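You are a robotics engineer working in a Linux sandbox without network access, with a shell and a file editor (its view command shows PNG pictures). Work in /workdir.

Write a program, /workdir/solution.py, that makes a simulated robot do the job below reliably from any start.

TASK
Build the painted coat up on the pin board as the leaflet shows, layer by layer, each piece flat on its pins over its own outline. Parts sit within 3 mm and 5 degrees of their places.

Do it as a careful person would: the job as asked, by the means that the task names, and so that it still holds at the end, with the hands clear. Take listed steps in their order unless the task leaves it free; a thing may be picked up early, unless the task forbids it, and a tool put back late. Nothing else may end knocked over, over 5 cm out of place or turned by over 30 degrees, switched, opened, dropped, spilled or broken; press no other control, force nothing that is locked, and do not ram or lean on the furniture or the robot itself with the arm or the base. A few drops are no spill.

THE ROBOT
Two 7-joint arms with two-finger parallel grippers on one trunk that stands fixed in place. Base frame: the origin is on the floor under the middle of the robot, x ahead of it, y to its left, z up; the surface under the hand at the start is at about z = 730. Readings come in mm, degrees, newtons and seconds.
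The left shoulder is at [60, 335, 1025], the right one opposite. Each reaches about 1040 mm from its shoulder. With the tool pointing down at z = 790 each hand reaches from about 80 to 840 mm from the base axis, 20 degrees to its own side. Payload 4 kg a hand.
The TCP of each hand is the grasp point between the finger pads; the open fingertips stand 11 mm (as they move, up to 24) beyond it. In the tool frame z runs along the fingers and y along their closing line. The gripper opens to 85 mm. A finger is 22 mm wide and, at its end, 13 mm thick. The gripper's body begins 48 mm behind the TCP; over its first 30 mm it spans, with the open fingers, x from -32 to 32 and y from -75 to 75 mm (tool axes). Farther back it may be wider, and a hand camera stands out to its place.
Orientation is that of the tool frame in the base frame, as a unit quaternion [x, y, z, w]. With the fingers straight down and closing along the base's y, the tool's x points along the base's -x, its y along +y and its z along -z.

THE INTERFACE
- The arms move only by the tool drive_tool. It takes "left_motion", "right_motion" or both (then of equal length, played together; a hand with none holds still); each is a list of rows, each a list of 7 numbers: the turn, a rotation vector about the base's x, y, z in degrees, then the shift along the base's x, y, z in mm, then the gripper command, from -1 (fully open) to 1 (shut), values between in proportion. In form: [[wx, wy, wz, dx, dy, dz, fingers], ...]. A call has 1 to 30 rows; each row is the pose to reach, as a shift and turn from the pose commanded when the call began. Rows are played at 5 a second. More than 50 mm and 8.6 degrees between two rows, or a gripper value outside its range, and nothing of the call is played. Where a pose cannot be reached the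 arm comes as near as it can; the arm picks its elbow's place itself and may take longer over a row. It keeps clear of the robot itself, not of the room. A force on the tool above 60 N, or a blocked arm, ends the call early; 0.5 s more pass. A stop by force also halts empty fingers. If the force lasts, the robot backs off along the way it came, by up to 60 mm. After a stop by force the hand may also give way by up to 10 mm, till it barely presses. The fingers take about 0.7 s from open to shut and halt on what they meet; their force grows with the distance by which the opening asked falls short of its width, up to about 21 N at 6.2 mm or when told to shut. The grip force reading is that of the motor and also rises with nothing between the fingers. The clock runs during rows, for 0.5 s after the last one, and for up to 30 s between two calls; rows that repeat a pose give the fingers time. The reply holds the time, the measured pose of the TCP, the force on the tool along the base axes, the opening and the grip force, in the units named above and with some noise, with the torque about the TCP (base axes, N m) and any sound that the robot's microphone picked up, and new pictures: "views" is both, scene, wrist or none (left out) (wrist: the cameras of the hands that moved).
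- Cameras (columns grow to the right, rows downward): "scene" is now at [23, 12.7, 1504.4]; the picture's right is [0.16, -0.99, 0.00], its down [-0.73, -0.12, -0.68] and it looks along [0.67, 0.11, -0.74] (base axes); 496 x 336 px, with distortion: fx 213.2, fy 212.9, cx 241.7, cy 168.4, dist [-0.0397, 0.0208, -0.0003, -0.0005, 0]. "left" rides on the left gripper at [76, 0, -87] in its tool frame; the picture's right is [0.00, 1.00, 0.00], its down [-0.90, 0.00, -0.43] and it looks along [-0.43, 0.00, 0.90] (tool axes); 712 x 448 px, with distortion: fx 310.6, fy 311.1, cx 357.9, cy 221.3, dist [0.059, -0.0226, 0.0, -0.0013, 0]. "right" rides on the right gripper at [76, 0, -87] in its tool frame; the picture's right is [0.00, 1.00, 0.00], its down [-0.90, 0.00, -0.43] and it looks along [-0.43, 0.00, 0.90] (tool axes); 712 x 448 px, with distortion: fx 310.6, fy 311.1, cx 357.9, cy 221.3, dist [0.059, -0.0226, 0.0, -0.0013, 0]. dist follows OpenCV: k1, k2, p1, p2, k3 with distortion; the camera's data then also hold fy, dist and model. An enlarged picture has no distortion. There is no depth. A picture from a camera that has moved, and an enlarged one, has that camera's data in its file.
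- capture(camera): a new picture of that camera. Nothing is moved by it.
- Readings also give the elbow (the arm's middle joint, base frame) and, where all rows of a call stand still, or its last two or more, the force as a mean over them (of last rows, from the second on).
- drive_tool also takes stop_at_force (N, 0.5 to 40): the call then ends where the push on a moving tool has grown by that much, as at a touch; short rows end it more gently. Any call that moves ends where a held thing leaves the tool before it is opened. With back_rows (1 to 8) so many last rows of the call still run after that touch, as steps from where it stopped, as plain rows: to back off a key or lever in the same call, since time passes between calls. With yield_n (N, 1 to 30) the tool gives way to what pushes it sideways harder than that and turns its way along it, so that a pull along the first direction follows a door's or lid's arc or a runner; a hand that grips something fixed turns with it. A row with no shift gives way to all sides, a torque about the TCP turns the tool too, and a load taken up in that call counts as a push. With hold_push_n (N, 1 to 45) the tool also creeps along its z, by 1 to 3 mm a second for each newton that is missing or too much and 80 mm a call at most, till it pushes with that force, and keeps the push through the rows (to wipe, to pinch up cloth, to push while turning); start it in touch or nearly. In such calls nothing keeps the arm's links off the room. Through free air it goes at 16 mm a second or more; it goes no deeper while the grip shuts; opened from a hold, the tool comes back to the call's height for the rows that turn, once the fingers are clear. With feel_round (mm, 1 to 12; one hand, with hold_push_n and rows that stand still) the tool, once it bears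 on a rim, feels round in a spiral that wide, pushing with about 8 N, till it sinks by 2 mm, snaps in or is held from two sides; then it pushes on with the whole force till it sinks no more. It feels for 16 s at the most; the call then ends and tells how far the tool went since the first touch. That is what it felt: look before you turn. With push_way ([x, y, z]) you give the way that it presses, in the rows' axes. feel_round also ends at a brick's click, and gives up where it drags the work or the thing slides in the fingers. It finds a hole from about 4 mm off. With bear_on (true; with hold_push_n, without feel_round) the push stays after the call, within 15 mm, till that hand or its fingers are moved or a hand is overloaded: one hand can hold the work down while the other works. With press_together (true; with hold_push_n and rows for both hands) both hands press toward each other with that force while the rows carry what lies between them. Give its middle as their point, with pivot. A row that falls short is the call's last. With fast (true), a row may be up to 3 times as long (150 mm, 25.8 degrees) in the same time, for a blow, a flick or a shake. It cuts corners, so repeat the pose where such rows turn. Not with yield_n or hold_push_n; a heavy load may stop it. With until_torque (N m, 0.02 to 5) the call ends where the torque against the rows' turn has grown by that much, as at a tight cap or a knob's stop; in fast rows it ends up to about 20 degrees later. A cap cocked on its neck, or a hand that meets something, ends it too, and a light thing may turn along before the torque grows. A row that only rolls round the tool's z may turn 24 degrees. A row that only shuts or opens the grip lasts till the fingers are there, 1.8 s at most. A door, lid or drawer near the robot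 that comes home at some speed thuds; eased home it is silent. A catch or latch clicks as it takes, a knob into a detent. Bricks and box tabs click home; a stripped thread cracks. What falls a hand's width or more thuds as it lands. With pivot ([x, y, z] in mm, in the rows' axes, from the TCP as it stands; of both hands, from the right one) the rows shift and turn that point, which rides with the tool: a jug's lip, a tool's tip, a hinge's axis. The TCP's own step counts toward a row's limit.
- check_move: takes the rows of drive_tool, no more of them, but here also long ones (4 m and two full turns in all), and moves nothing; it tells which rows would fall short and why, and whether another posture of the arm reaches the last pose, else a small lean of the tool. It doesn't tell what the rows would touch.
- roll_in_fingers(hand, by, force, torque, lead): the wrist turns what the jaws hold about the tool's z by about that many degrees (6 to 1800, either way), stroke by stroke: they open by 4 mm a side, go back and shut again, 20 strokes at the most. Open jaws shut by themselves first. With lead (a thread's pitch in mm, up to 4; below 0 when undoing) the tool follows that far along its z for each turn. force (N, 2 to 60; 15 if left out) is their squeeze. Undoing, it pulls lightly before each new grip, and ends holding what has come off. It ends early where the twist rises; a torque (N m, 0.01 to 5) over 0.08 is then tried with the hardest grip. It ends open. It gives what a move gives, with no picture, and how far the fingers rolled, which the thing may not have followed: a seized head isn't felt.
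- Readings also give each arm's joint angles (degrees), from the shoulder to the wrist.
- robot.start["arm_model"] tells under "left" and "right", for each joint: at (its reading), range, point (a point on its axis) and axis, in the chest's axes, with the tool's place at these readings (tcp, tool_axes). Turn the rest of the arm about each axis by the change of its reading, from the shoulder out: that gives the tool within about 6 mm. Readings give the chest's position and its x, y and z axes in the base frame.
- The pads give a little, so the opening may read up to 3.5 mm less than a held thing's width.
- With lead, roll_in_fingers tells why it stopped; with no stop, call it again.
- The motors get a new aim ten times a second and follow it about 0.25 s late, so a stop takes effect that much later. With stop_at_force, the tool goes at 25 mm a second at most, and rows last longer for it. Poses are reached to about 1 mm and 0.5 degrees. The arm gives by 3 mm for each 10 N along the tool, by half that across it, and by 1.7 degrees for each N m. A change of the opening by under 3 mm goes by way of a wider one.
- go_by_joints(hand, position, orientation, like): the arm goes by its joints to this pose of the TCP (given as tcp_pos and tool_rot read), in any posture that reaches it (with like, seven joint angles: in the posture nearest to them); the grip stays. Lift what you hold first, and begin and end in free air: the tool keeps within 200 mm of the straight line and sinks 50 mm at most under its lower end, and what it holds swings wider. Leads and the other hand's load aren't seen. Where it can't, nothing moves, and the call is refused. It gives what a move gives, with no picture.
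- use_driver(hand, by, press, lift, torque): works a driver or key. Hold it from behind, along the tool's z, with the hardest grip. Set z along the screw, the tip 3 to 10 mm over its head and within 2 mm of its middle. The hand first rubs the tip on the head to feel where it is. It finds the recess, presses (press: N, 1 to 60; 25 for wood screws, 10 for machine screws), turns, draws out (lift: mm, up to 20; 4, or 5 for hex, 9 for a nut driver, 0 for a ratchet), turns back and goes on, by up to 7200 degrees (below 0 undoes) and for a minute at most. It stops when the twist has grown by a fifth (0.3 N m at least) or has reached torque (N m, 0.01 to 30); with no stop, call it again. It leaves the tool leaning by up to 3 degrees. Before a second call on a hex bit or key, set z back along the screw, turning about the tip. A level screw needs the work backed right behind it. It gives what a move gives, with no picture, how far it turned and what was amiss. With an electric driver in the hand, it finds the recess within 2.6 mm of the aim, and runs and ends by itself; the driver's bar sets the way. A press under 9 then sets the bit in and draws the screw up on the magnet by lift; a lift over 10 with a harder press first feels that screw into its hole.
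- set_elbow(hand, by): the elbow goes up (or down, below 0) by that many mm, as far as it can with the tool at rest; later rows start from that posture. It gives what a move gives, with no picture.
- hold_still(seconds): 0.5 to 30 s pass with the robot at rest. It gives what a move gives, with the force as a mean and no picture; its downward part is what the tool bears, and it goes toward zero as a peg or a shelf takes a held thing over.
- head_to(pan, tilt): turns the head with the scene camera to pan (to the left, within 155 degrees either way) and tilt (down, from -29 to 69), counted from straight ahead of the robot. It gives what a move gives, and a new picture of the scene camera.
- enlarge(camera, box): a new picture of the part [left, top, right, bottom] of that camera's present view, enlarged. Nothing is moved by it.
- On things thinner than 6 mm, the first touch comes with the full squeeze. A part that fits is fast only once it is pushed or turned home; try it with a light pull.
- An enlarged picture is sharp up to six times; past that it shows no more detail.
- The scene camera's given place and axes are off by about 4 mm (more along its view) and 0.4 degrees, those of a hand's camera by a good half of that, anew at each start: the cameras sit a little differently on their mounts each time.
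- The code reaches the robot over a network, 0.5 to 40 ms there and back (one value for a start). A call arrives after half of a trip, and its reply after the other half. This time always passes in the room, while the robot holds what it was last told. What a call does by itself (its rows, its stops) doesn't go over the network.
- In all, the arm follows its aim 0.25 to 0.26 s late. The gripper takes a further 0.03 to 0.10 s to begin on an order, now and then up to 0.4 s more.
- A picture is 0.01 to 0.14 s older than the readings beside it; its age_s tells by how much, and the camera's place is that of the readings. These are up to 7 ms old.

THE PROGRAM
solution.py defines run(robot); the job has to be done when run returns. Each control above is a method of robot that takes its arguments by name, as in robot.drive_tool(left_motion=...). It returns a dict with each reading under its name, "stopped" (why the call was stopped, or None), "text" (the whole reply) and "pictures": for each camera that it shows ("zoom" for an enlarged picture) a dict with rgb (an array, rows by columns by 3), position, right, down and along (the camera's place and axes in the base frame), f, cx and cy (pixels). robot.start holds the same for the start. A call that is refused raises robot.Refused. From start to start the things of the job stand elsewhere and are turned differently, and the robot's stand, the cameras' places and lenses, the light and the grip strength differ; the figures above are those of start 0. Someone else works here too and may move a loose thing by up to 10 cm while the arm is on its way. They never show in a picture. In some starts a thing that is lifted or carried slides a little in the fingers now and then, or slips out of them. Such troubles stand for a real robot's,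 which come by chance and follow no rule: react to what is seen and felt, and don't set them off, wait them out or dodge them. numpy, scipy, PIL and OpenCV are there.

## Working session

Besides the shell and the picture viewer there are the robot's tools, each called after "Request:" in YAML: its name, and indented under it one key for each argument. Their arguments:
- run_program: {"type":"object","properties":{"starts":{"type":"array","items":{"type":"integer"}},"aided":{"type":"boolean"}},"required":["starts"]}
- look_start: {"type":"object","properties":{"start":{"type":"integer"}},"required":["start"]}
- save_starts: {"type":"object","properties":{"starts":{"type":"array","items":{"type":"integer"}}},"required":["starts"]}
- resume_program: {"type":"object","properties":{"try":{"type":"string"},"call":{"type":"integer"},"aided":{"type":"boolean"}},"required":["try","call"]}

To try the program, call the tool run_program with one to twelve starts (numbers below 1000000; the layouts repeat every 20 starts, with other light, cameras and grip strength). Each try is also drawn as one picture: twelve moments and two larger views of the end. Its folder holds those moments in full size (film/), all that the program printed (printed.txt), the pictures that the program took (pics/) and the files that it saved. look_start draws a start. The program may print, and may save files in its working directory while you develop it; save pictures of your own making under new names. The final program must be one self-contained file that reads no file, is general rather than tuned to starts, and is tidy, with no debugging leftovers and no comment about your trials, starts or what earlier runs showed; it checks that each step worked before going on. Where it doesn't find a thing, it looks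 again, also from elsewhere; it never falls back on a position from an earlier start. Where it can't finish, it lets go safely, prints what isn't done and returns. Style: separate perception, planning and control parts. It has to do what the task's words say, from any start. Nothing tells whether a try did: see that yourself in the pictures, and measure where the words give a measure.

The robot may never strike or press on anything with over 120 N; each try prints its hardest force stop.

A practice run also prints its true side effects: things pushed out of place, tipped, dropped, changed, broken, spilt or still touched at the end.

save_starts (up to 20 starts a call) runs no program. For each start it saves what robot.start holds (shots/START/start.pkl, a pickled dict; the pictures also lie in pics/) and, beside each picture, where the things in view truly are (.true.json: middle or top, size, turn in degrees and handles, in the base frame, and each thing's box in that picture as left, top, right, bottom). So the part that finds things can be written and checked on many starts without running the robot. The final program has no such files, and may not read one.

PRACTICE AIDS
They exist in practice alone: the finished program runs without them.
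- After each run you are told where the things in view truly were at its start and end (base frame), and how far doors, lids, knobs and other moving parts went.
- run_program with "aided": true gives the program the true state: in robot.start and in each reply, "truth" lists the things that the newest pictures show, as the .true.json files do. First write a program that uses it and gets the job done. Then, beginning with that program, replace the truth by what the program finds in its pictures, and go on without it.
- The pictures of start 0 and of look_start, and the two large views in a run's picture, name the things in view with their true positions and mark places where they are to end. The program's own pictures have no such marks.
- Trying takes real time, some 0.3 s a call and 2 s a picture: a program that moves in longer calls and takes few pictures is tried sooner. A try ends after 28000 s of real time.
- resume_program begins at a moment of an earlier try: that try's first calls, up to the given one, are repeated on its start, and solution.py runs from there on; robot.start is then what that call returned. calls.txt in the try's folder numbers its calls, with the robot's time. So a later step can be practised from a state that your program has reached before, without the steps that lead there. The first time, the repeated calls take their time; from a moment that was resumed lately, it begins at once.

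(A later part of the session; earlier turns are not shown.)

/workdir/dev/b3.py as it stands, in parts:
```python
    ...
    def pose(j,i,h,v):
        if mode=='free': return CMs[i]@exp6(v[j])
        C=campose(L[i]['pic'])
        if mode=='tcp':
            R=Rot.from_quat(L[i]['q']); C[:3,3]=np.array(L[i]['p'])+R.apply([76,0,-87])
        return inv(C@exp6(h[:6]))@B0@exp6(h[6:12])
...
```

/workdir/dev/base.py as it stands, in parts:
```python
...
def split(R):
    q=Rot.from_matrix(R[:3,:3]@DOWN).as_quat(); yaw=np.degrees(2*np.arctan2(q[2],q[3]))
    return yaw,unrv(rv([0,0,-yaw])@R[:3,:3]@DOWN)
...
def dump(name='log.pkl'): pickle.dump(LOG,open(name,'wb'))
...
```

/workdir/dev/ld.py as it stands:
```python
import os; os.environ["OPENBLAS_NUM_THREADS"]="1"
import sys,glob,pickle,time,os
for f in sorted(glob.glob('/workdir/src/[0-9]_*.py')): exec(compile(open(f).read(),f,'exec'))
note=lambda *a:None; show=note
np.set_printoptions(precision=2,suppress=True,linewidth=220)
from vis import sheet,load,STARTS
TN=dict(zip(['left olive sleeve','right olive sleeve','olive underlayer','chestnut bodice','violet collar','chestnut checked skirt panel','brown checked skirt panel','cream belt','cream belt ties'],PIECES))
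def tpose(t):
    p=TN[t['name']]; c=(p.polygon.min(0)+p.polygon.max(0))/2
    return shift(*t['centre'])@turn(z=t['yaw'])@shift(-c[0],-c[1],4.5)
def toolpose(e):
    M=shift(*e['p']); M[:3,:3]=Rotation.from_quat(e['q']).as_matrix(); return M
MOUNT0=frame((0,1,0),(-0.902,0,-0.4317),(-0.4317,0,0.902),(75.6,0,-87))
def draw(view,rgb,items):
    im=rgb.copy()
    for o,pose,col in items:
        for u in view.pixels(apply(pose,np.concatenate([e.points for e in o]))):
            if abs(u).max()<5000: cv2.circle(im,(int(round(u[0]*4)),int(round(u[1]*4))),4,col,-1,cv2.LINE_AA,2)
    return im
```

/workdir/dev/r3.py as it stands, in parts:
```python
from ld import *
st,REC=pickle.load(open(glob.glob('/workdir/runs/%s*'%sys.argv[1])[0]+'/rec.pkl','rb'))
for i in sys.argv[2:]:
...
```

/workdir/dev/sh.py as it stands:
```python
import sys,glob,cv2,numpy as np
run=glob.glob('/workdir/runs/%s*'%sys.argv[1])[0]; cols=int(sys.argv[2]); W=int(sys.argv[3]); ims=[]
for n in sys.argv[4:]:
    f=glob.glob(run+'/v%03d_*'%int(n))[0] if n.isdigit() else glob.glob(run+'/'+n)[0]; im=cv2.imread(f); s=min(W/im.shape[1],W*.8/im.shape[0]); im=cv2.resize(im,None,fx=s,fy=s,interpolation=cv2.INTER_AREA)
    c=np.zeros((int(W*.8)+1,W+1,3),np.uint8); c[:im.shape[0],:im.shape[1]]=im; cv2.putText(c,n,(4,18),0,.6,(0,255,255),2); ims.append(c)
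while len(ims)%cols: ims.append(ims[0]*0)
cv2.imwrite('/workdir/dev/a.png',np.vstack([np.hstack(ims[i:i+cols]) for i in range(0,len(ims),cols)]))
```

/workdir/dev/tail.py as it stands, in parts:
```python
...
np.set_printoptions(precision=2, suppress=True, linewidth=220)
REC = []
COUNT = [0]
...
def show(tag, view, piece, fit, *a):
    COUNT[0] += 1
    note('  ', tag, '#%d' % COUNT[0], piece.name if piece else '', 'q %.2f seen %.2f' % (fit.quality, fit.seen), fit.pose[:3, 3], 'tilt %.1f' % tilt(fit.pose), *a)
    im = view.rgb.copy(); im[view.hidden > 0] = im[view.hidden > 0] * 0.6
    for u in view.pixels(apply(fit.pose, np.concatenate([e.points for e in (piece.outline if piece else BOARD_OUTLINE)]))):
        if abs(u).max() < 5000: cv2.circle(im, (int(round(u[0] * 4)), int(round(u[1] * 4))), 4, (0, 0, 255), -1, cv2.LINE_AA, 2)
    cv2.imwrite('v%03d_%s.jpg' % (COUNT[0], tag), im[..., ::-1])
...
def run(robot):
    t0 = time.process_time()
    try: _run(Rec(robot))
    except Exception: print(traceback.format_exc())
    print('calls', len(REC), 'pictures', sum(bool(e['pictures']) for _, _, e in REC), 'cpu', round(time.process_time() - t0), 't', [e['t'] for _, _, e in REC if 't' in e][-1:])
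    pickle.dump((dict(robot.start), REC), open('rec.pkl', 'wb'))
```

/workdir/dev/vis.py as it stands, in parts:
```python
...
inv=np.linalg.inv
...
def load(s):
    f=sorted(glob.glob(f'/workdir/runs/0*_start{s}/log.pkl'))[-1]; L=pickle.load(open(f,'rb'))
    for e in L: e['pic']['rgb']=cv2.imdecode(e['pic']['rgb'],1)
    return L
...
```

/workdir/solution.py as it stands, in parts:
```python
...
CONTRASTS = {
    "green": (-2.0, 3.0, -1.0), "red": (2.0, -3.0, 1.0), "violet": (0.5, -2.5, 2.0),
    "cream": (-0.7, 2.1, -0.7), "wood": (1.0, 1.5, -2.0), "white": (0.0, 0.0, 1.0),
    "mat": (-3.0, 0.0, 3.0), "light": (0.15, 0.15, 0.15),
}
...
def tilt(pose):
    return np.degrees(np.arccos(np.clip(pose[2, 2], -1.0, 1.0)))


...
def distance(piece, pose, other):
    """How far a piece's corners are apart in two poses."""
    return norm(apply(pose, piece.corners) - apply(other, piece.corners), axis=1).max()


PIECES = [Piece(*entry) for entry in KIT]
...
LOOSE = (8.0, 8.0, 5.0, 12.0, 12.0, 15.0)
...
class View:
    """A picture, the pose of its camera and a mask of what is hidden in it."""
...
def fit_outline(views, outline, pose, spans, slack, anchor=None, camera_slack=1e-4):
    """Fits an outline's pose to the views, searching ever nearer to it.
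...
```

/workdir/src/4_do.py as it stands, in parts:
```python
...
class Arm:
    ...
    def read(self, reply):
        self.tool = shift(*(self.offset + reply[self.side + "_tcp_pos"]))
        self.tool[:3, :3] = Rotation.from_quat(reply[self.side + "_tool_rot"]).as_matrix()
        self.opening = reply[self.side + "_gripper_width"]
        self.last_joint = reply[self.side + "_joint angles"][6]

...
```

Request:
run_program:
  starts: [20,22,24,25]

```text
start 20: the program ran to its end; ended at 521 s after 336 calls; force stops 0; side effects: none; picture: runs/018_start20/film.png
truly, at the start (base frame, mm): left olive sleeve middle [457.0, 379.0, 742.0], turned -45.0 degrees; right olive sleeve middle [520.0, 257.0, 742.0], turned -90.0 degrees; olive underlayer middle [520.0, 171.0, 742.0], turned -90.0 degrees; chestnut checked skirt panel middle [525.0, -90.0, 742.0], turned -91.0 degrees; brown checked skirt panel middle [624.0, -335.0, 741.0], turned 160.0 degrees; chestnut bodice middle [435.0, -359.0, 734.0], turned 162.0 degrees; violet collar middle [383.0, 17.0, 742.0], turned 77.0 degrees; cream belt ties middle [647.0, -103.0, 742.0], turned -40.0 degrees; cream belt middle [693.0, -181.0, 742.0], turned -86.0 degrees; pin board middle [530.0, 30.0, 763.0], turned -90.0 degrees; coat work mat middle [540.0, 30.0, 734.0], turned -90.0 degrees
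truly, at the end (base frame, mm): left olive sleeve middle [552.0, 73.0, 754.0], turned -90.0 degrees; right olive sleeve middle [552.0, -13.0, 754.0], turned -90.0 degrees; olive underlayer middle [534.0, 32.0, 763.0], turned -90.0 degrees; chestnut checked skirt panel middle [497.0, 54.0, 772.0], turned -90.0 degrees; brown checked skirt panel middle [497.0, 10.0, 772.0], turned -90.0 degrees; chestnut bodice middle [571.0, 32.0, 772.0], turned -90.0 degrees; violet collar middle [618.0, 22.0, 772.0], turned -90.0 degrees; cream belt ties middle [504.0, 44.0, 781.0], turned -90.0 degrees; cream belt middle [555.0, 31.0, 781.0], turned -89.0 degrees
Not built: []
calls 336 pictures 105 cpu 42 t [520.8]

start 22: the program ran to its end; ended at 579 s after 349 calls; force stops 0; side effects: none; picture: runs/018_start22/film.png
truly, at the start (base frame, mm): left olive sleeve middle [413.0, 327.0, 742.0], turned -70.0 degrees; right olive sleeve middle [481.0, 470.0, 738.0], turned 67.0 degrees; olive underlayer middle [429.0, 218.0, 742.0], turned 81.0 degrees; chestnut checked skirt panel middle [484.0, -215.0, 742.0], turned -86.0 degrees; brown checked skirt panel middle [430.0, -132.0, 742.0], turned -90.0 degrees; chestnut bodice middle [624.0, -130.0, 742.0], turned -80.0 degrees; violet collar middle [342.0, -264.0, 742.0], turned 167.0 degrees; cream belt ties middle [425.0, -344.0, 734.0], turned -5.0 degrees; cream belt middle [508.0, -309.0, 734.0], turned -174.0 degrees; pin board middle [480.0, 80.0, 763.0], turned -90.0 degrees; coat work mat middle [490.0, 80.0, 734.0], turned -90.0 degrees; coat leaflet middle [795.0, 54.0, 863.0], turned -88.0 degrees
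truly, at the end (base frame, mm): left olive sleeve middle [502.0, 123.0, 754.0], turned -90.0 degrees; right olive sleeve middle [502.0, 36.0, 754.0], turned -90.0 degrees; olive underlayer middle [484.0, 81.0, 763.0], turned -90.0 degrees; chestnut checked skirt panel middle [447.0, 104.0, 772.0], turned -90.0 degrees; brown checked skirt panel middle [447.0, 59.0, 772.0], turned -90.0 degrees; chestnut bodice middle [521.0, 82.0, 772.0], turned -90.0 degrees; violet collar middle [568.0, 73.0, 772.0], turned -90.0 degrees; cream belt ties middle [454.0, 93.0, 781.0], turned -90.0 degrees; cream belt middle [506.0, 81.0, 781.0], turned -90.0 degrees
left sleeve: the fingers missed it
left sleeve: it slipped out of the fingers
Not built: []
calls 349 pictures 112 cpu 51 t [579.4]

start 24: the program ran to its end; ended at 572 s after 343 calls; force stops 0; side effects: none; picture: runs/018_start24/film.png
truly, at the start (base frame, mm): left olive sleeve middle [431.0, 219.0, 742.0], turned 39.0 degrees; right olive sleeve middle [420.0, 107.0, 742.0], turned -90.0 degrees; olive underlayer middle [420.0, 21.0, 742.0], turned -90.0 degrees; chestnut checked skirt panel middle [380.0, -255.0, 742.0], turned -90.0 degrees; brown checked skirt panel middle [380.0, -332.0, 742.0], turned -90.0 degrees; chestnut bodice middle [472.0, -499.0, 739.0], turned 93.0 degrees; violet collar middle [436.0, -416.0, 742.0], turned -171.0 degrees; cream belt ties middle [544.0, -266.0, 742.0], turned 146.0 degrees; cream belt middle [597.0, -406.0, 742.0], turned 121.0 degrees; pin board middle [430.0, -120.0, 763.0], turned -90.0 degrees; coat work mat middle [440.0, -120.0, 734.0], turned -90.0 degrees; coat leaflet middle [760.0, -129.0, 863.0], turned -92.0 degrees
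truly, at the end (base frame, mm): left olive sleeve middle [452.0, -78.0, 754.0], turned -90.0 degrees; right olive sleeve middle [451.0, -163.0, 754.0], turned -90.0 degrees; olive underlayer middle [434.0, -118.0, 763.0], turned -90.0 degrees; chestnut checked skirt panel middle [397.0, -95.0, 772.0], turned -90.0 degrees; brown checked skirt panel middle [397.0, -141.0, 772.0], turned -90.0 degrees; chestnut bodice middle [471.0, -119.0, 772.0], turned -91.0 degrees; violet collar middle [518.0, -127.0, 772.0], turned -90.0 degrees; cream belt ties middle [404.0, -107.0, 781.0], turned -90.0 degrees; cream belt middle [456.0, -119.0, 781.0], turned -90.0 degrees; pan tray leaflet middle [806.0, 590.0, 1123.0], turned 90.0 degrees
bodice: the fingers missed it
belt: it was not seen in the hand
Not built: []
calls 343 pictures 111 cpu 50 t [572.4]

start 25: the program ran to its end; ended at 589 s after 361 calls; force stops 0; side effects: none; picture: runs/018_start25/film.png
truly, at the start (base frame, mm): left olive sleeve middle [367.0, 399.0, 741.0], turned 23.0 degrees; right olive sleeve middle [523.0, 285.0, 742.0], turned 56.0 degrees; olive underlayer middle [420.0, 171.0, 742.0], turned -90.0 degrees; chestnut checked skirt panel middle [401.0, -86.0, 742.0], turned -91.0 degrees; brown checked skirt panel middle [291.0, -326.0, 742.0], turned -174.0 degrees; chestnut bodice middle [525.0, -230.0, 742.0], turned -90.0 degrees; violet collar middle [471.0, -216.0, 742.0], turned -103.0 degrees; cream belt ties middle [436.0, -301.0, 742.0], turned 80.0 degrees; cream belt middle [616.0, -266.0, 741.0], turned -41.0 degrees; pin board middle [430.0, 30.0, 763.0], turned -90.0 degrees; coat leaflet middle [759.0, 71.0, 863.0], turned -88.0 degrees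; coat work mat middle [440.0, 30.0, 734.0], turned -90.0 degrees
truly, at the end (base frame, mm): left olive sleeve middle [454.0, 73.0, 754.0], turned -90.0 degrees; right olive sleeve middle [453.0, -14.0, 754.0], turned -90.0 degrees; olive underlayer middle [436.0, 32.0, 763.0], turned -90.0 degrees; chestnut checked skirt panel middle [399.0, 55.0, 772.0], turned -90.0 degrees; brown checked skirt panel middle [399.0, 9.0, 772.0], turned -90.0 degrees; chestnut bodice middle [473.0, 32.0, 772.0], turned -90.0 degrees; violet collar middle [520.0, 22.0, 772.0], turned -90.0 degrees; cream belt ties middle [406.0, 43.0, 781.0], turned -90.0 degrees; cream belt middle [458.0, 31.0, 781.0], turned -90.0 degrees
underlayer: it slipped out of the fingers
belt: it slipped out of the fingers
Not built: []
calls 361 pictures 121 cpu 53 t [588.9]
```

```bash
cd /workdir; cat > dev/lg.sh <<'EOF'
#!/bin/bash
# summary of logs
for d in /workdir/runs/$1*; do echo "## $(basename $d)"; grep -E "${2:-TROUBLE|STALL|SLID|stopped|TEXT}" $d/log.txt | cut -c1-${3:-170}; done
EOF
chmod +x dev/lg.sh; dev/lg.sh 018; dev/lg.sh 018 'placed' | awk '{print}' | cut -c1-150 | head -42
```

```text
## 018_start20
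[186]    STALL collar 0 11.0 11.02
[296]    STALL belt 0 11.0 10.66
## 018_start22
[42] TROUBLE left sleeve the fingers missed it
[53] TROUBLE left sleeve it slipped out of the fingers
[54] stopped stopped in row 1 (left hand): the held thing left the tool; the commanded pose is now the  [0.2, -0.2, -0.4] [470.2  323.2  828.22]
[179]    STALL bodice 0 11.0 11.01
[212]    STALL collar 0 11.0 10.7
## 018_start24
[137] TROUBLE bodice the fingers missed it
[206]    in_hand #50 chestnut skirt panel q 0.70 seen 0.81 [ 378.04 -256.67  812.95] tilt 1.3 [-0.19 -0.17 -0.39 -0.41  1.33  0.08] 36.8 SLID
[212]    in_hand #53 chestnut skirt panel q 0.85 seen 0.81 [394.25 -96.35 799.79] tilt 1.2 [ 0.45  0.11 -0.03 -0.16 -1.16 -0.19] 36.8 SLID
[279]    in_hand #70 belt q 0.35 seen 0.76 [ 599.13 -406.32  815.38] tilt 5.3 [ 0.01 -1.24  0.65  4.27  3.4   3.39] 46.5 SLID
[279] TROUBLE belt it was not seen in the hand
[298]    in_hand #73 belt q 0.65 seen 0.63 [440.54   4.3  813.69] tilt 7.2 [ 0.59 -0.64 -0.24 -6.19  3.52  0.46] 13.7 SLID
[300]    in_hand #74 belt q 0.88 seen 0.63 [ 453.28 -119.22  812.7 ] tilt 7.4 [-0.57  1.03  1.4   6.48 -3.27  0.24] 13.7 SLID
## 018_start25
[42]    in_hand #4 left sleeve q 0.81 seen 0.70 [451.38  71.91 812.8 ] tilt 1.0 [ 0.01  0.29  0.09 -0.86 -0.82  0.  ] 44.1 SLID
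[96] TROUBLE underlayer it slipped out of the fingers
[97] stopped stopped in row 1 (left hand): the held thing left the tool; the commanded pose is now the  [-1.0, 0.6, 0.3] [447.71 169.57 828.78]
[115]    in_hand #23 underlayer q 0.68 seen 0.78 [409.55 169.38 813.81] tilt 0.7 [-0.98  0.21  0.04  0.52  0.51 -0.29] 45.4 SLID
[191]    STALL collar 0 11.0 9.93
[247]    in_hand #61 brown skirt panel q 0.75 seen 0.69 [392.18  10.39 813.78] tilt 3.2 [-1.23 -0.09  0.38 -0.52 -3.27 -0.17] 33.5 SLID
[278]    in_hand #69 belt q 0.64 seen 0.48 [ 615.4  -267.2   816.19] tilt 12.9 [  -0.43    0.22   -3.39  -43.61  -10.18 -173.75] 14.1 SLID
[279] stopped stopped in row 16 (right hand): the held thing left the tool; the commanded pose is now th [-0.9, 2.1, -0.2] [553.9 -69.9 833.4]
[279] TROUBLE belt it slipped out of the fingers
[327]    in_hand #82 belt ties q 0.77 seen 0.78 [410.15  43.59 814.35] tilt 2.0 [-1.86 -0.24  1.2   0.44 -1.93  0.08] 25.4 SLID
[333]    STALL belt ties 0 11.0 13.28
## 018_start20
[63]    placed #9 left sleeve q 0.95 seen 1.00 [550.97  72.33 758.06] tilt 0.5 [-0.   -0.06 -0.15 -0.22 -0.46 -0.09] 0.71
[92]    placed #18 right sleeve q 0.94 seen 1.00 [546.43 -10.35 757.64] tilt 0.3 [ 0.06  0.23 -0.57  0.22 -0.27 -0.2 ] 1.0
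[128]    placed #27 underlayer q 0.96 seen 1.00 [526.2   31.13 766.6 ] tilt 0.1 [ 0.02 -0.24 -0.61 -0.11 -0.06 -0.06] 0.78
[159]    placed #36 bodice q 0.88 seen 1.00 [572.89  32.84 776.26] tilt 0.6 [ 0.48  0.35  0.05  0.44 -0.4  -0.11] 0.83
[198]    placed #46 collar q 0.98 seen 0.85 [620.01  22.49 776.85] tilt 0.2 [ 0.1  -0.43  0.64 -0.18  0.11  0.04] 0.84
[228]    placed #55 chestnut skirt panel q 0.89 seen 1.00 [494.23  53.14 774.82] tilt 1.1 [-0.1  -0.39 -1.39 -0.03  1.1   0.07] 2.71
[237]    placed #57 chestnut skirt panel q 0.93 seen 0.91 [494.64  53.19 775.42] tilt 1.2 [-0.   -0.35 -0.79 -0.6  -1.08 -0.03] 2.28
[270]    placed #66 brown skirt panel q 0.94 seen 1.00 [491.59  11.47 775.2 ] tilt 0.6 [-0.1   0.46 -1.01  0.22  0.61 -0.12] 1.8
[306]    placed #75 belt q 0.99 seen 1.00 [555.34  30.58 784.72] tilt 0.5 [ 0.09  0.07 -0.49 -0.45 -0.19  0.45] 0.7
[334]    placed #84 belt ties q 0.95 seen 0.92 [511.98  44.36 784.95] tilt 0.4 [ 0.09  0.57 -0.26  0.37 -0.19 -0.23] 0.91
## 018_start22
[88]    placed #13 left sleeve q 0.95 seen 1.00 [500.5  122.   758.28] tilt 0.3 [-0.04 -0.15 -0.15 -0.06 -0.3  -0.06] 0.5
[121]    placed #22 right sleeve q 0.96 seen 1.00 [495.95  39.05 758.23] tilt 0.4 [ 0.03  0.09 -0.2   0.14 -0.33 -0.14] 0.61
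[150]    placed #31 underlayer q 0.89 seen 0.86 [475.83  80.94 766.99] tilt 0.6 [-0.07 -0.26 -0.44 -0.54  0.16  0.39] 1.11
[190]    placed #40 bodice q 0.93 seen 1.00 [523.12  82.92 776.61] tilt 0.6 [ 0.31  0.12  0.18  0.53 -0.24 -0.15] 0.77
[223]    placed #49 collar q 0.99 seen 1.00 [569.63  73.18 776.58] tilt 0.1 [ 0.2   0.22  0.15  0.09 -0.03  0.03] 0.35
[254]    placed #58 chestnut skirt panel q 0.93 seen 1.00 [444.13 103.77 776.18] tilt 0.3 [ 0.1   0.25 -0.26 -0.14 -0.29 -0.07] 0.73
[286]    placed #67 brown skirt panel q 0.96 seen 0.82 [441.29  60.96 775.67] tilt 0.2 [ 0.06 -0.28 -0.77  0.03  0.22 -0.02] 1.08
[316]    placed #76 belt q 0.99 seen 1.00 [504.7   80.78 784.61] tilt 0.0 [ 0.11  0.14 -0.82  0.01  0.03 -0.03] 0.85
[347]    placed #85 belt ties q 0.90 seen 1.00 [461.67  93.84 784.99] tilt 0.5 [ 0.02 -0.28 -0.44  0.45 -0.14  0.16] 0.71
## 018_start24
[53]    placed #9 left sleeve q 0.90 seen 0.95 [450.1  -78.67 757.65] tilt 0.1 [ 0.22 -0.23 -0.48 -0.1  -0.06 -0.04] 0.66
[87]    placed #18 right sleeve q 0.93 seen 1.00 [ 445.92 -161.36  757.47] tilt 0.2 [-0.12  0.08 -0.67  0.18  0.03  0.13] 0.77
[122]    placed #27 underlayer q 0.94 seen 1.00 [ 425.95 -119.47  765.76] tilt 0.1 [ 0.04  0.12 -1.38 -0.01  0.14 -0.08] 1.62
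[165]    placed #38 bodice q 0.91 seen 1.00 [ 472.71 -118.23  777.22] tilt 1.0 [-0.21 -0.34  1.09  0.95 -0.07 -0.3 ] 1.86
[195]    placed #47 collar q 0.99 seen 1.00 [ 519.3  -127.29  775.11] tilt 0.2 [ 0.04  0.32 -1.03  0.13 -0.14  0.03] 1.13
[223]    placed #56 chestnut skirt panel q 0.85 seen 1.00 [394.24 -96.85 776.99] tilt 1.4 [ 0.13  0.24  0.85 -0.12 -1.37 -0.14] 2.52
[232]    placed #58 chestnut skirt panel q 0.88 seen 0.91 [394.56 -96.47 775.85] tilt 1.9 [ 0.22  0.46 -0.29  0.27 -1.88  0.07] 2.44
[266]    placed #67 brown skirt panel q 0.89 seen 0.80 [ 391.47 -139.21  776.27] tilt 0.3 [-0.06  0.25  0.13  0.15 -0.21 -0.07] 0.47
[313]    placed #79 belt q 0.97 seen 1.00 [ 455.45 -119.59  786.39] tilt 0.6 [ 0.29  0.16  1.25  0.52 -0.37  0.31] 1.55
[341]    placed #88 belt ties q 0.93 seen 0.93 [ 411.86 -106.52  785.36] tilt 0.6 [ 0.06  0.07  0.23  0.32 -0.5   0.09] 0.62
## 018_start25
[55]    placed #9 left sleeve q 0.88 seen 1.00 [450.33  71.89 756.74] tilt 0.4 [-0.04 -0.19 -1.36 -0.42 -0.06  0.03] 1.62
[86]    placed #18 right sleeve q 0.93 seen 1.00 [445.5  -11.35 757.67] tilt 0.5 [-0.12 -0.26 -0.44 -0.25  0.43  0.1 ] 1.06
[137]    placed #29 underlayer q 0.94 seen 1.00 [425.98  30.88 765.87] tilt 0.3 [ 0.    0.25 -1.23  0.23 -0.2  -0.21] 1.76
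[166]    placed #39 bodice q 0.78 seen 1.00 [473.    32.11 775.04] tilt 0.7 [ 0.59  0.39 -1.06  0.03 -0.71 -0.11] 1.61
[204]    placed #48 collar q 0.99 seen 1.00 [520.48  22.89 776.28] tilt 0.2 [-0.13 -0.19  0.17  0.18 -0.08  0.01] 0.33
[234]    placed #57 chestnut skirt panel q 0.89 seen 1.00 [395.49  52.77 776.12] tilt 0.4 [-0.01 -0.18  0.01 -0.29  0.28  0.17] 0.54
[266]    placed #66 brown skirt panel q 0.75 seen 1.00 [393.11  11.07 775.03] tilt 0.8 [-0.1   0.43 -1.08  0.    0.81 -0.03] 2.12
[313]    placed #78 belt q 0.98 seen 1.00 [455.96  29.94 784.1 ] tilt 1.0 [ 0.27 -0.31 -1.   -0.95  0.1  -0.12] 1.51
[351]    placed #88 belt ties q 0.82 seen 1.00 [412.87  43.56 787.28] tilt 0.5 [ 0.04 -0.7   2.17 -0.28 -0.4   0.01] 2.59
```

```bash
cd /workdir; python - <<'EOF'
import re
s=open('dev/sh.py').read()
s=s.replace("f=glob.glob(run+'/v%03d_*'%int(n))[0] if n.isdigit() else glob.glob(run+'/'+n)[0]; im","\n    if n[0]=='@': run=glob.glob('/workdir/runs/%s*'%n[1:])[0]; continue\n    f=glob.glob(run+'/v%03d_*'%int(n))[0] if n.isdigit() else glob.glob(run+'/'+n)[0]; im").replace("    \n    if n[0]","    if n[0]")
open('dev/sh.py','w').write(s)
EOF
python dev/sh.py 018_start24 4 400 69 70 73 74 50 @018_start25 68 69 23; sed -n '/===== belt 0/,/===== belt ties/p' runs/018_start25/log.txt | grep -v sink | cut -c1-170 | head -24; grep -B9 -A6 "missed" runs/018_start22/log.txt runs/018_start24/log.txt -h | cut -c1-170
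```

```text
[266] ===== belt 0
[270] look_over {'belt ties': 0.71, 'belt': 0.6}
[271]       steadied 0.99 0.89 [-0.03 -0.3  -1.36  3.95 16.86 -2.17]
[271]    measure #67 belt q 0.99 seen 1.00 [ 617.11 -267.11  744.75] tilt 17.3
[271] grasp right 14.15 5.0 2.51 [574.46   5.87 759.35 136.74   6.8  -15.93] [531.2   41.7  803.85  51.81   0.    -0.  ]
[273]       steadied 0.99 0.69 [-2.26  1.8  -1.22  0.18 17.06 -0.43]
[273]    measure #68 belt q 0.99 seen 1.00 [ 616.55 -266.9   744.88] tilt 17.1
[274]    settle [ 0.23  0.51  0.48 -0.14  0.11  0.17] 0
[275]    at grasp [-0.37 -0.19  0.38 -0.14  0.11  0.17] 24.1
[276]    gripped 14.15 14.1
[278]       steadied 0.64 0.05 [-28.45 -20.88  -3.39  42.99  11.13 172.27]
[278]    in_hand #69 belt q 0.64 seen 0.48 [ 615.4  -267.2   816.19] tilt 12.9 [  -0.43    0.22   -3.39  -43.61  -10.18 -173.75] 14.1 SLID
[279] stopped stopped in row 16 (right hand): the held thing left the tool; the commanded pose is now th [-0.9, 2.1, -0.2] [553.9 -69.9 833.4]
[279] TROUBLE belt it slipped out of the fingers
[279] ===== belt 1
[285] survey {'belt ties': 0.67, 'belt': 0.55}
[287] look_over {'belt': 0.73, 'belt ties': 0.71}
[288]       steadied 0.99 0.99 [-0.03  0.16 -0.6   0.47  0.79  0.21]
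[288]    measure #70 belt q 0.99 seen 1.00 [ 592.73 -158.37  746.1 ] tilt 0.0
[288] grasp right 46.7 5.0 1.51 [561.38  18.42 760.81 244.46  -0.    -0.  ] [540.01  42.65 799.82 139.36  -0.    -0.  ]
[291]       steadied 1.0 0.99 [ 0.01  0.08  0.17 -0.57  0.19 -0.05]
[291]    measure #71 belt q 0.99 seen 1.00 [ 593.25 -159.17  746.11] tilt 0.0
[293]    settle [-0.17 -0.43  0.52  0.06 -0.25  0.18] 1
[294]    at grasp [ 0.13 -0.53 -0.98  0.    0.16  0.18] 56.6
[31] look_over {'left sleeve': 0.94, 'underlayer': 0.9, 'right sleeve': 0.69}
[32]       steadied 0.96 0.95 [-0.02 -0.05  0.45  0.17 -0.51 -0.04]
[32]    measure #1 left sleeve q 0.95 seen 1.00 [412.6  326.25 746.43] tilt 0.0
[32] grasp left 44.31 5.0 2.29 [323.48  -2.89 761.48 202.71  -0.     0.03] [460.95 -27.1  773.5  207.08   0.    -0.  ]
[34]       steadied 0.95 0.94 [-0.11 -0.01  0.38  0.08 -0.49  0.02]
[34]    measure #2 left sleeve q 0.94 seen 1.00 [412.48 326.12 746.44] tilt 0.0
[39]    settle [-0.54  0.21  0.17 -0.22 -0.06  0.06] 4
[40]    at grasp [ 0.46 -0.69  1.37  0.35  0.04  0.06] 54.2
[41]    gripped 44.31 34.6
[42] TROUBLE left sleeve the fingers missed it
[42] ===== left sleeve 1
[45] look_over {'left sleeve': 0.93, 'right sleeve': 0.58}
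[46]       steadied 0.96 0.95 [ 0.09  0.07 -0.16 -0.24  0.08  0.03]
[46]    measure #3 left sleeve q 0.95 seen 1.00 [511.21 335.55 746.41] tilt 0.1
[46] grasp left 44.77 5.0 2.7 [410.25  -1.49 761.46 202.31   0.    -0.07] [450.08 -27.8  773.43 209.27   0.    -0.  ]
[48]       steadied 0.95 0.95 [-0.08 -0.    0.19 -0.09 -0.36  0.01]
--
[125] look_over {'bodice': 0.91, 'collar': 0.88, 'belt': 0.66, 'brown skirt panel': 0.31}
[126]       steadied 0.91 0.68 [-0.62 -0.22 -2.79  7.26 -0.41 -1.83]
[126]    measure #28 bodice q 0.91 seen 1.00 [ 470.03 -501.12  743.34] tilt 7.3
[126] grasp right 50.02 5.0 2.49 [453.22 -24.   755.34  75.97   4.05  -6.05] [471.42  29.72 790.31 199.79   0.    -0.  ]
[128]       steadied 0.91 0.56 [ 0.58  1.09 -2.01  5.4   0.36  1.72]
[128]    measure #29 bodice q 0.91 seen 1.00 [ 470.02 -500.95  744.12] tilt 5.4
[134]    settle [-0.58  0.44  0.94 -0.03 -0.17 -0.11] 4
[135]    at grasp [-0.18  0.34  0.44 -0.09 -0.32 -0.17] 60.5
[136]    gripped 50.02 41.3
[137] TROUBLE bodice the fingers missed it
[137] ===== bodice 1
[140] look_over {'bodice': 0.91, 'collar': 0.9, 'brown skirt panel': 0.58, 'belt': 0.31}
[141]       steadied 0.92 0.91 [ 0.04 -0.03  0.01  0.12  1.99  0.01]
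[141]    measure #30 bodice q 0.91 seen 1.00 [ 439.23 -546.34  738.13] tilt 0.0
[141] grasp right 39.28 5.0 2.8 [416.53 -25.57 753.85 159.54   0.    -0.  ] [453.18  24.13 791.86 284.88   0.    -0.  ]
[143]       steadied 0.94 0.93 [-0.07  0.07 -0.24 -0.3  -0.01  0.07]
```

View /workdir/dev/a.png

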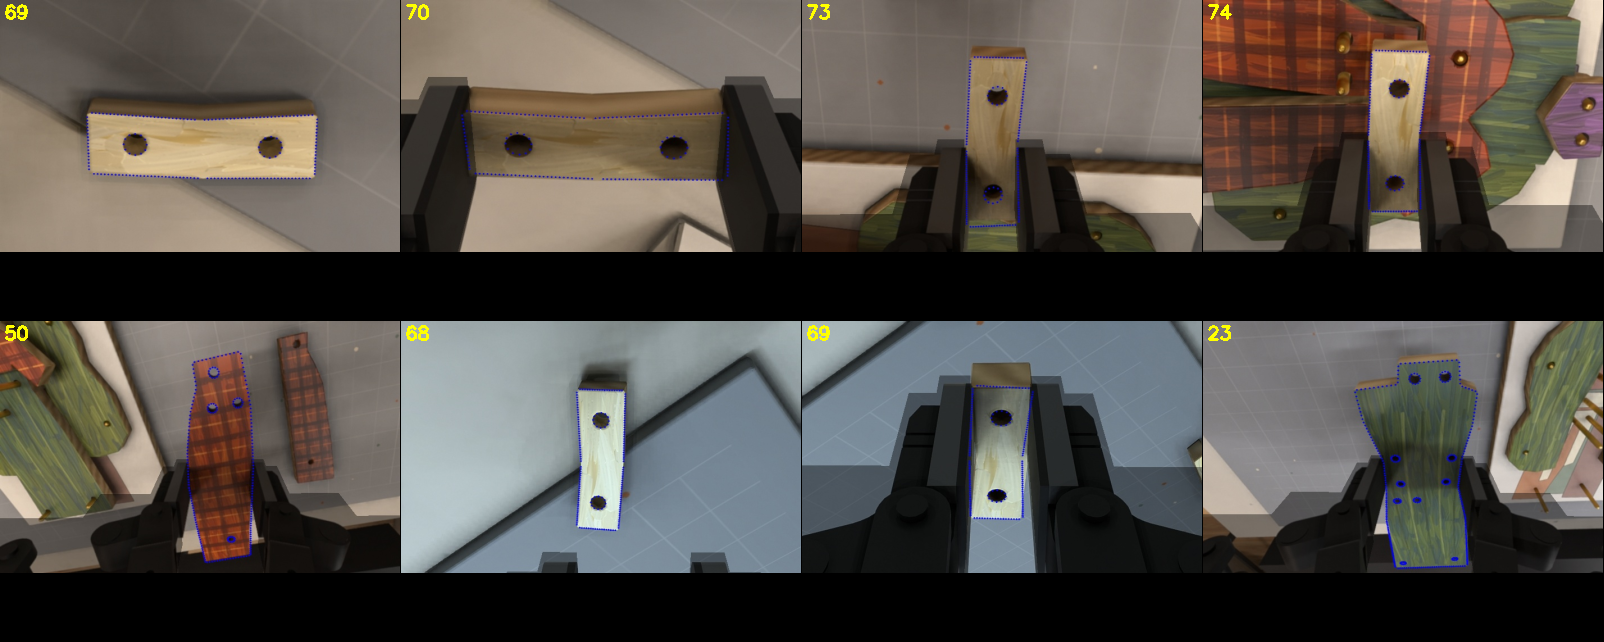

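```bash
cd /workdir; cat > dev/replay.py <<'EOF'
# replays a run with its own solution.py and pickles the views given to show()
import os; os.environ["OPENBLAS_NUM_THREADS"]="1"
import sys,glob,pickle,cv2,numpy as np
for run in sorted(glob.glob('/workdir/runs/%s*'%sys.argv[1])):
    st,REC=pickle.load(open(run+'/rec.pkl','rb')); G={}
    exec(open(run+'/solution.py').read(),G); out=[]; it=iter(REC); last=[None]
    class R:
        start=st; Refused=KeyError
        def __getattr__(s,n):
            def f(**k):
                m,_,e=next(it); assert m==n; last[0]=e
                return dict(e,pictures={c:dict(p,rgb=cv2.imdecode(p['rgb'],1)) for c,p in e['pictures'].items()})
            return f
    def show(tag,view,piece,fit,*a):
        pic=list(last[0]['pictures'].values())[0]; L=sys._getframe(1).f_locals
        tint=np.log(view.rgb[0,0]+4.)-view.logs[0,0]
        out.append(dict(n=len(out)+1,tag=tag,pic=pic,pose=view.pose,tint=tint,hidden=cv2.imencode('.png',view.hidden)[1],piece=piece and piece.name,fit=fit.pose,q=fit.quality,guess=L.get('guess',L.get('place'))))
    G['show']=show; G['note']=lambda *a:None
    try: G['_run'](R())
    except Exception as e: print('ended',repr(e))
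    pickle.dump(out,open(run+'/views.pkl','wb')); print(run,len(out))
EOF
python - <<'EOF'
def sub(f,a,b,n=1):
    s=open(f).read(); assert s.count(a)>=1,(f,a); open(f,'w').write(s.replace(a,b) if n==0 else s.replace(a,b,n))
T='/workdir/dev/tail.py'
sub(T,"    im = view.rgb.copy()","""    L = sys._getframe(1).f_locals
    VIEWS.append(dict(n=COUNT[0], tag=tag, pic=[list(e['pictures'].values())[0] for _, _, e in REC if e['pictures']][-1], pose=view.pose, tint=np.log(view.rgb[0, 0] + 4.) - view.logs[0, 0], hidden=cv2.imencode('.png', view.hidden)[1], piece=piece and piece.name, fit=fit.pose, q=fit.quality, guess=L.get('guess', L.get('place'))))
    im = view.rgb.copy()""")
sub(T,"REC = []","import sys\nREC = []; VIEWS = []")
sub(T,"    pickle.dump((dict","    pickle.dump(VIEWS, open('views.pkl', 'wb'))\n    pickle.dump((dict")
open('/workdir/dev/ld.py','a').write('''
NAMED={p.name:p for p in PIECES}
def mkview(v):
    rgb=cv2.imdecode(v['pic']['rgb'],1); w=View(dict(v['pic'],rgb=rgb),v['pose'],v['tint']); w.hidden=cv2.imdecode(v['hidden'],0); w.rgb=rgb; return w
def views(prefix,tags=None,names=None):
    for f in sorted(glob.glob('/workdir/runs/%s*/views.pkl'%prefix)):
        for v in pickle.load(open(f,'rb')):
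            if (tags is None or v['tag'] in tags) and (names is None or v['piece'] in names): v['run']=f.split('/')[-2]; yield v
''')
EOF
(python dev/replay.py 018_start20; python dev/replay.py 018_start22) & (python dev/replay.py 018_start24; python dev/replay.py 018_start25); wait
cat > dev/k1.py <<'EOF'
from ld import *
CONTRASTS.update(a=(-3,5,-2),b=(-2,3,-1),c=(-2.2,3.9,-1.5),d=(-1.5,3.3,-1.5))
for v in views('018',['in_hand'],['belt','belt ties']):
    p=NAMED[v['piece']]; w=mkview(v); row=''
    for c in ('cream','a','b','c','d'):
        p.outline[0].contrast=c
        f=fit_outline([w],p.outline,v['guess'],(3.0,2.0,1.4,1.0,1.0),LOOSE)
        row+=' | %s %.2f d%.1f t%4.1f'%(c,f.quality,distance(p,f.pose,v['guess']),tilt(f.pose@inv(v['guess'])))
    print(v['run'][-2:],v['n'],v['piece'][-4:],row)
EOF
python dev/k1.py
```

```text
Not built: []
/workdir/runs/018_start20 84
bodice: the fingers missed it
belt: it was not seen in the hand
Not built: []
/workdir/runs/018_start24 88
left sleeve: the fingers missed it
left sleeve: it slipped out of the fingers
Not built: []
/workdir/runs/018_start22 85
underlayer: it slipped out of the fingers
belt: it slipped out of the fingers
Not built: []
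/workdir/runs/018_start25 90
20 69 belt  | cream 0.74 d1.1 t 1.1 | a 0.82 d0.8 t 1.3 | b 0.37 d0.9 t 0.4 | c 0.71 d1.0 t 1.2 | d 0.72 d0.9 t 0.5
20 70 belt  | cream 0.74 d1.2 t 0.6 | a 0.75 d1.4 t 0.4 | b 0.66 d1.4 t 1.0 | c 0.69 d1.3 t 0.6 | d 0.70 d1.4 t 0.5
20 72 belt  | cream 0.77 d1.8 t 0.6 | a 0.77 d1.9 t 0.5 | b 0.71 d1.7 t 0.8 | c 0.76 d1.8 t 0.9 | d 0.74 d2.3 t 0.7
20 78 ties  | cream 0.71 d2.4 t 0.0 | a 0.90 d2.4 t 0.2 | b 0.48 d2.5 t 0.5 | c 0.85 d2.4 t 0.2 | d 0.89 d2.4 t 0.1
20 79 ties  | cream 0.97 d1.0 t 0.4 | a 0.82 d1.7 t 0.8 | b 0.76 d1.4 t 0.7 | c 0.87 d1.4 t 0.6 | d 0.84 d1.5 t 0.7
20 81 ties  | cream 0.97 d0.8 t 0.3 | a 0.75 d1.6 t 0.5 | b 0.80 d1.3 t 0.4 | c 0.82 d1.3 t 0.5 | d 0.78 d1.4 t 0.5
22 70 belt  | cream 0.81 d0.6 t 0.9 | a 0.83 d0.6 t 0.9 | b 0.53 d0.6 t 0.9 | c 0.84 d0.6 t 0.9 | d 0.77 d0.6 t 0.9
22 71 belt  | cream 0.68 d1.5 t 2.2 | a 0.70 d0.5 t 1.0 | b 0.71 d0.6 t 0.7 | c 0.67 d1.0 t 1.6 | d 0.64 d0.9 t 2.2
22 73 belt  | cream 0.80 d1.2 t 1.9 | a 0.77 d1.4 t 2.3 | b 0.74 d0.4 t 0.8 | c 0.76 d0.6 t 1.2 | d 0.68 d0.8 t 2.3
22 79 ties  | cream 0.62 d1.7 t 0.2 | a 0.88 d1.3 t 0.1 | b 0.49 d1.3 t 0.1 | c 0.76 d1.3 t 0.1 | d 0.79 d1.3 t 0.1
22 80 ties  | cream 0.97 d1.1 t 0.2 | a 0.79 d1.5 t 0.5 | b 0.72 d1.3 t 0.4 | c 0.83 d1.3 t 0.4 | d 0.82 d1.3 t 0.4
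22 82 ties  | cream 0.97 d1.1 t 0.2 | a 0.75 d1.7 t 0.5 | b 0.77 d1.4 t 0.4 | c 0.80 d1.4 t 0.5 | d 0.80 d1.5 t 0.5
24 70 belt  | cream 0.35 d2.4 t 4.0 | a 0.79 d1.1 t 1.2 | b 0.47 d1.1 t 1.3 | c 0.45 d1.2 t 1.4 | d 0.37 d1.1 t 0.1
24 73 belt  | cream 0.65 d3.6 t 7.1 | a 0.70 d3.6 t 7.7 | b 0.39 d2.3 t 2.1 | c 0.69 d3.3 t 7.0 | d 0.71 d3.6 t 7.0
24 74 belt  | cream 0.88 d4.9 t 7.3 | a 0.74 d8.2 t 7.2 | b 0.74 d8.2 t 7.2 | c 0.75 d8.1 t 7.4 | d 0.75 d8.0 t 7.7
24 76 belt  | cream 0.84 d1.6 t 0.9 | a 0.78 d2.4 t 1.2 | b 0.79 d2.2 t 1.3 | c 0.81 d2.3 t 1.2 | d 0.77 d2.2 t 1.1
24 82 ties  | cream 0.49 d1.1 t 1.4 | a 0.86 d0.6 t 0.5 | b 0.40 d1.2 t 0.7 | c 0.74 d0.8 t 1.0 | d 0.79 d0.6 t 1.0
24 83 ties  | cream 0.96 d1.5 t 0.5 | a 0.76 d2.2 t 0.9 | b 0.69 d2.0 t 0.7 | c 0.81 d1.8 t 0.7 | d 0.81 d1.8 t 0.7
24 85 ties  | cream 0.96 d0.9 t 0.3 | a 0.70 d2.1 t 0.8 | b 0.74 d1.7 t 0.6 | c 0.77 d1.6 t 0.6 | d 0.77 d1.6 t 0.5
25 69 belt  | cream 0.37 d8.6 t10.4 | a 0.72 d7.3 t 8.6 | b 0.49 d7.0 t 9.1 | c 0.73 d7.5 t 8.6 | d 0.39 d6.2 t 8.0
25 72 belt  | cream 0.81 d1.7 t 2.6 | a 0.85 d1.3 t 0.9 | b 0.52 d1.3 t 1.0 | c 0.74 d1.5 t 1.1 | d 0.67 d1.4 t 1.9
25 73 belt  | cream 0.63 d1.9 t 2.5 | a 0.74 d0.8 t 0.9 | b 0.73 d0.7 t 0.6 | c 0.66 d0.6 t 1.1 | d 0.64 d0.8 t 2.2
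25 75 belt  | cream 0.67 d2.1 t 2.6 | a 0.78 d1.3 t 1.1 | b 0.74 d1.0 t 0.7 | c 0.73 d1.1 t 1.0 | d 0.64 d1.8 t 2.5
25 81 ties  | cream 0.84 d1.1 t 0.4 | a 0.76 d0.8 t 0.2 | b 0.41 d1.0 t 0.3 | c 0.84 d0.9 t 0.2 | d 0.89 d1.0 t 0.3
25 82 ties  | cream 0.77 d3.1 t 2.0 | a 0.67 d3.2 t 2.0 | b 0.70 d3.1 t 1.9 | c 0.72 d3.0 t 2.1 | d 0.73 d3.0 t 2.2
25 84 ties  | cream 0.70 d0.5 t 0.6 | a 0.52 d1.9 t 0.9 | b 0.54 d1.5 t 1.2 | c 0.60 d0.7 t 0.7 | d 0.60 d0.7 t 0.8
25 86 ties  | cream 0.81 d0.5 t 0.3 | a 0.61 d4.1 t 1.8 | b 0.61 d4.0 t 1.8 | c 0.70 d2.9 t 1.2 | d 0.72 d3.2 t 1.5
```

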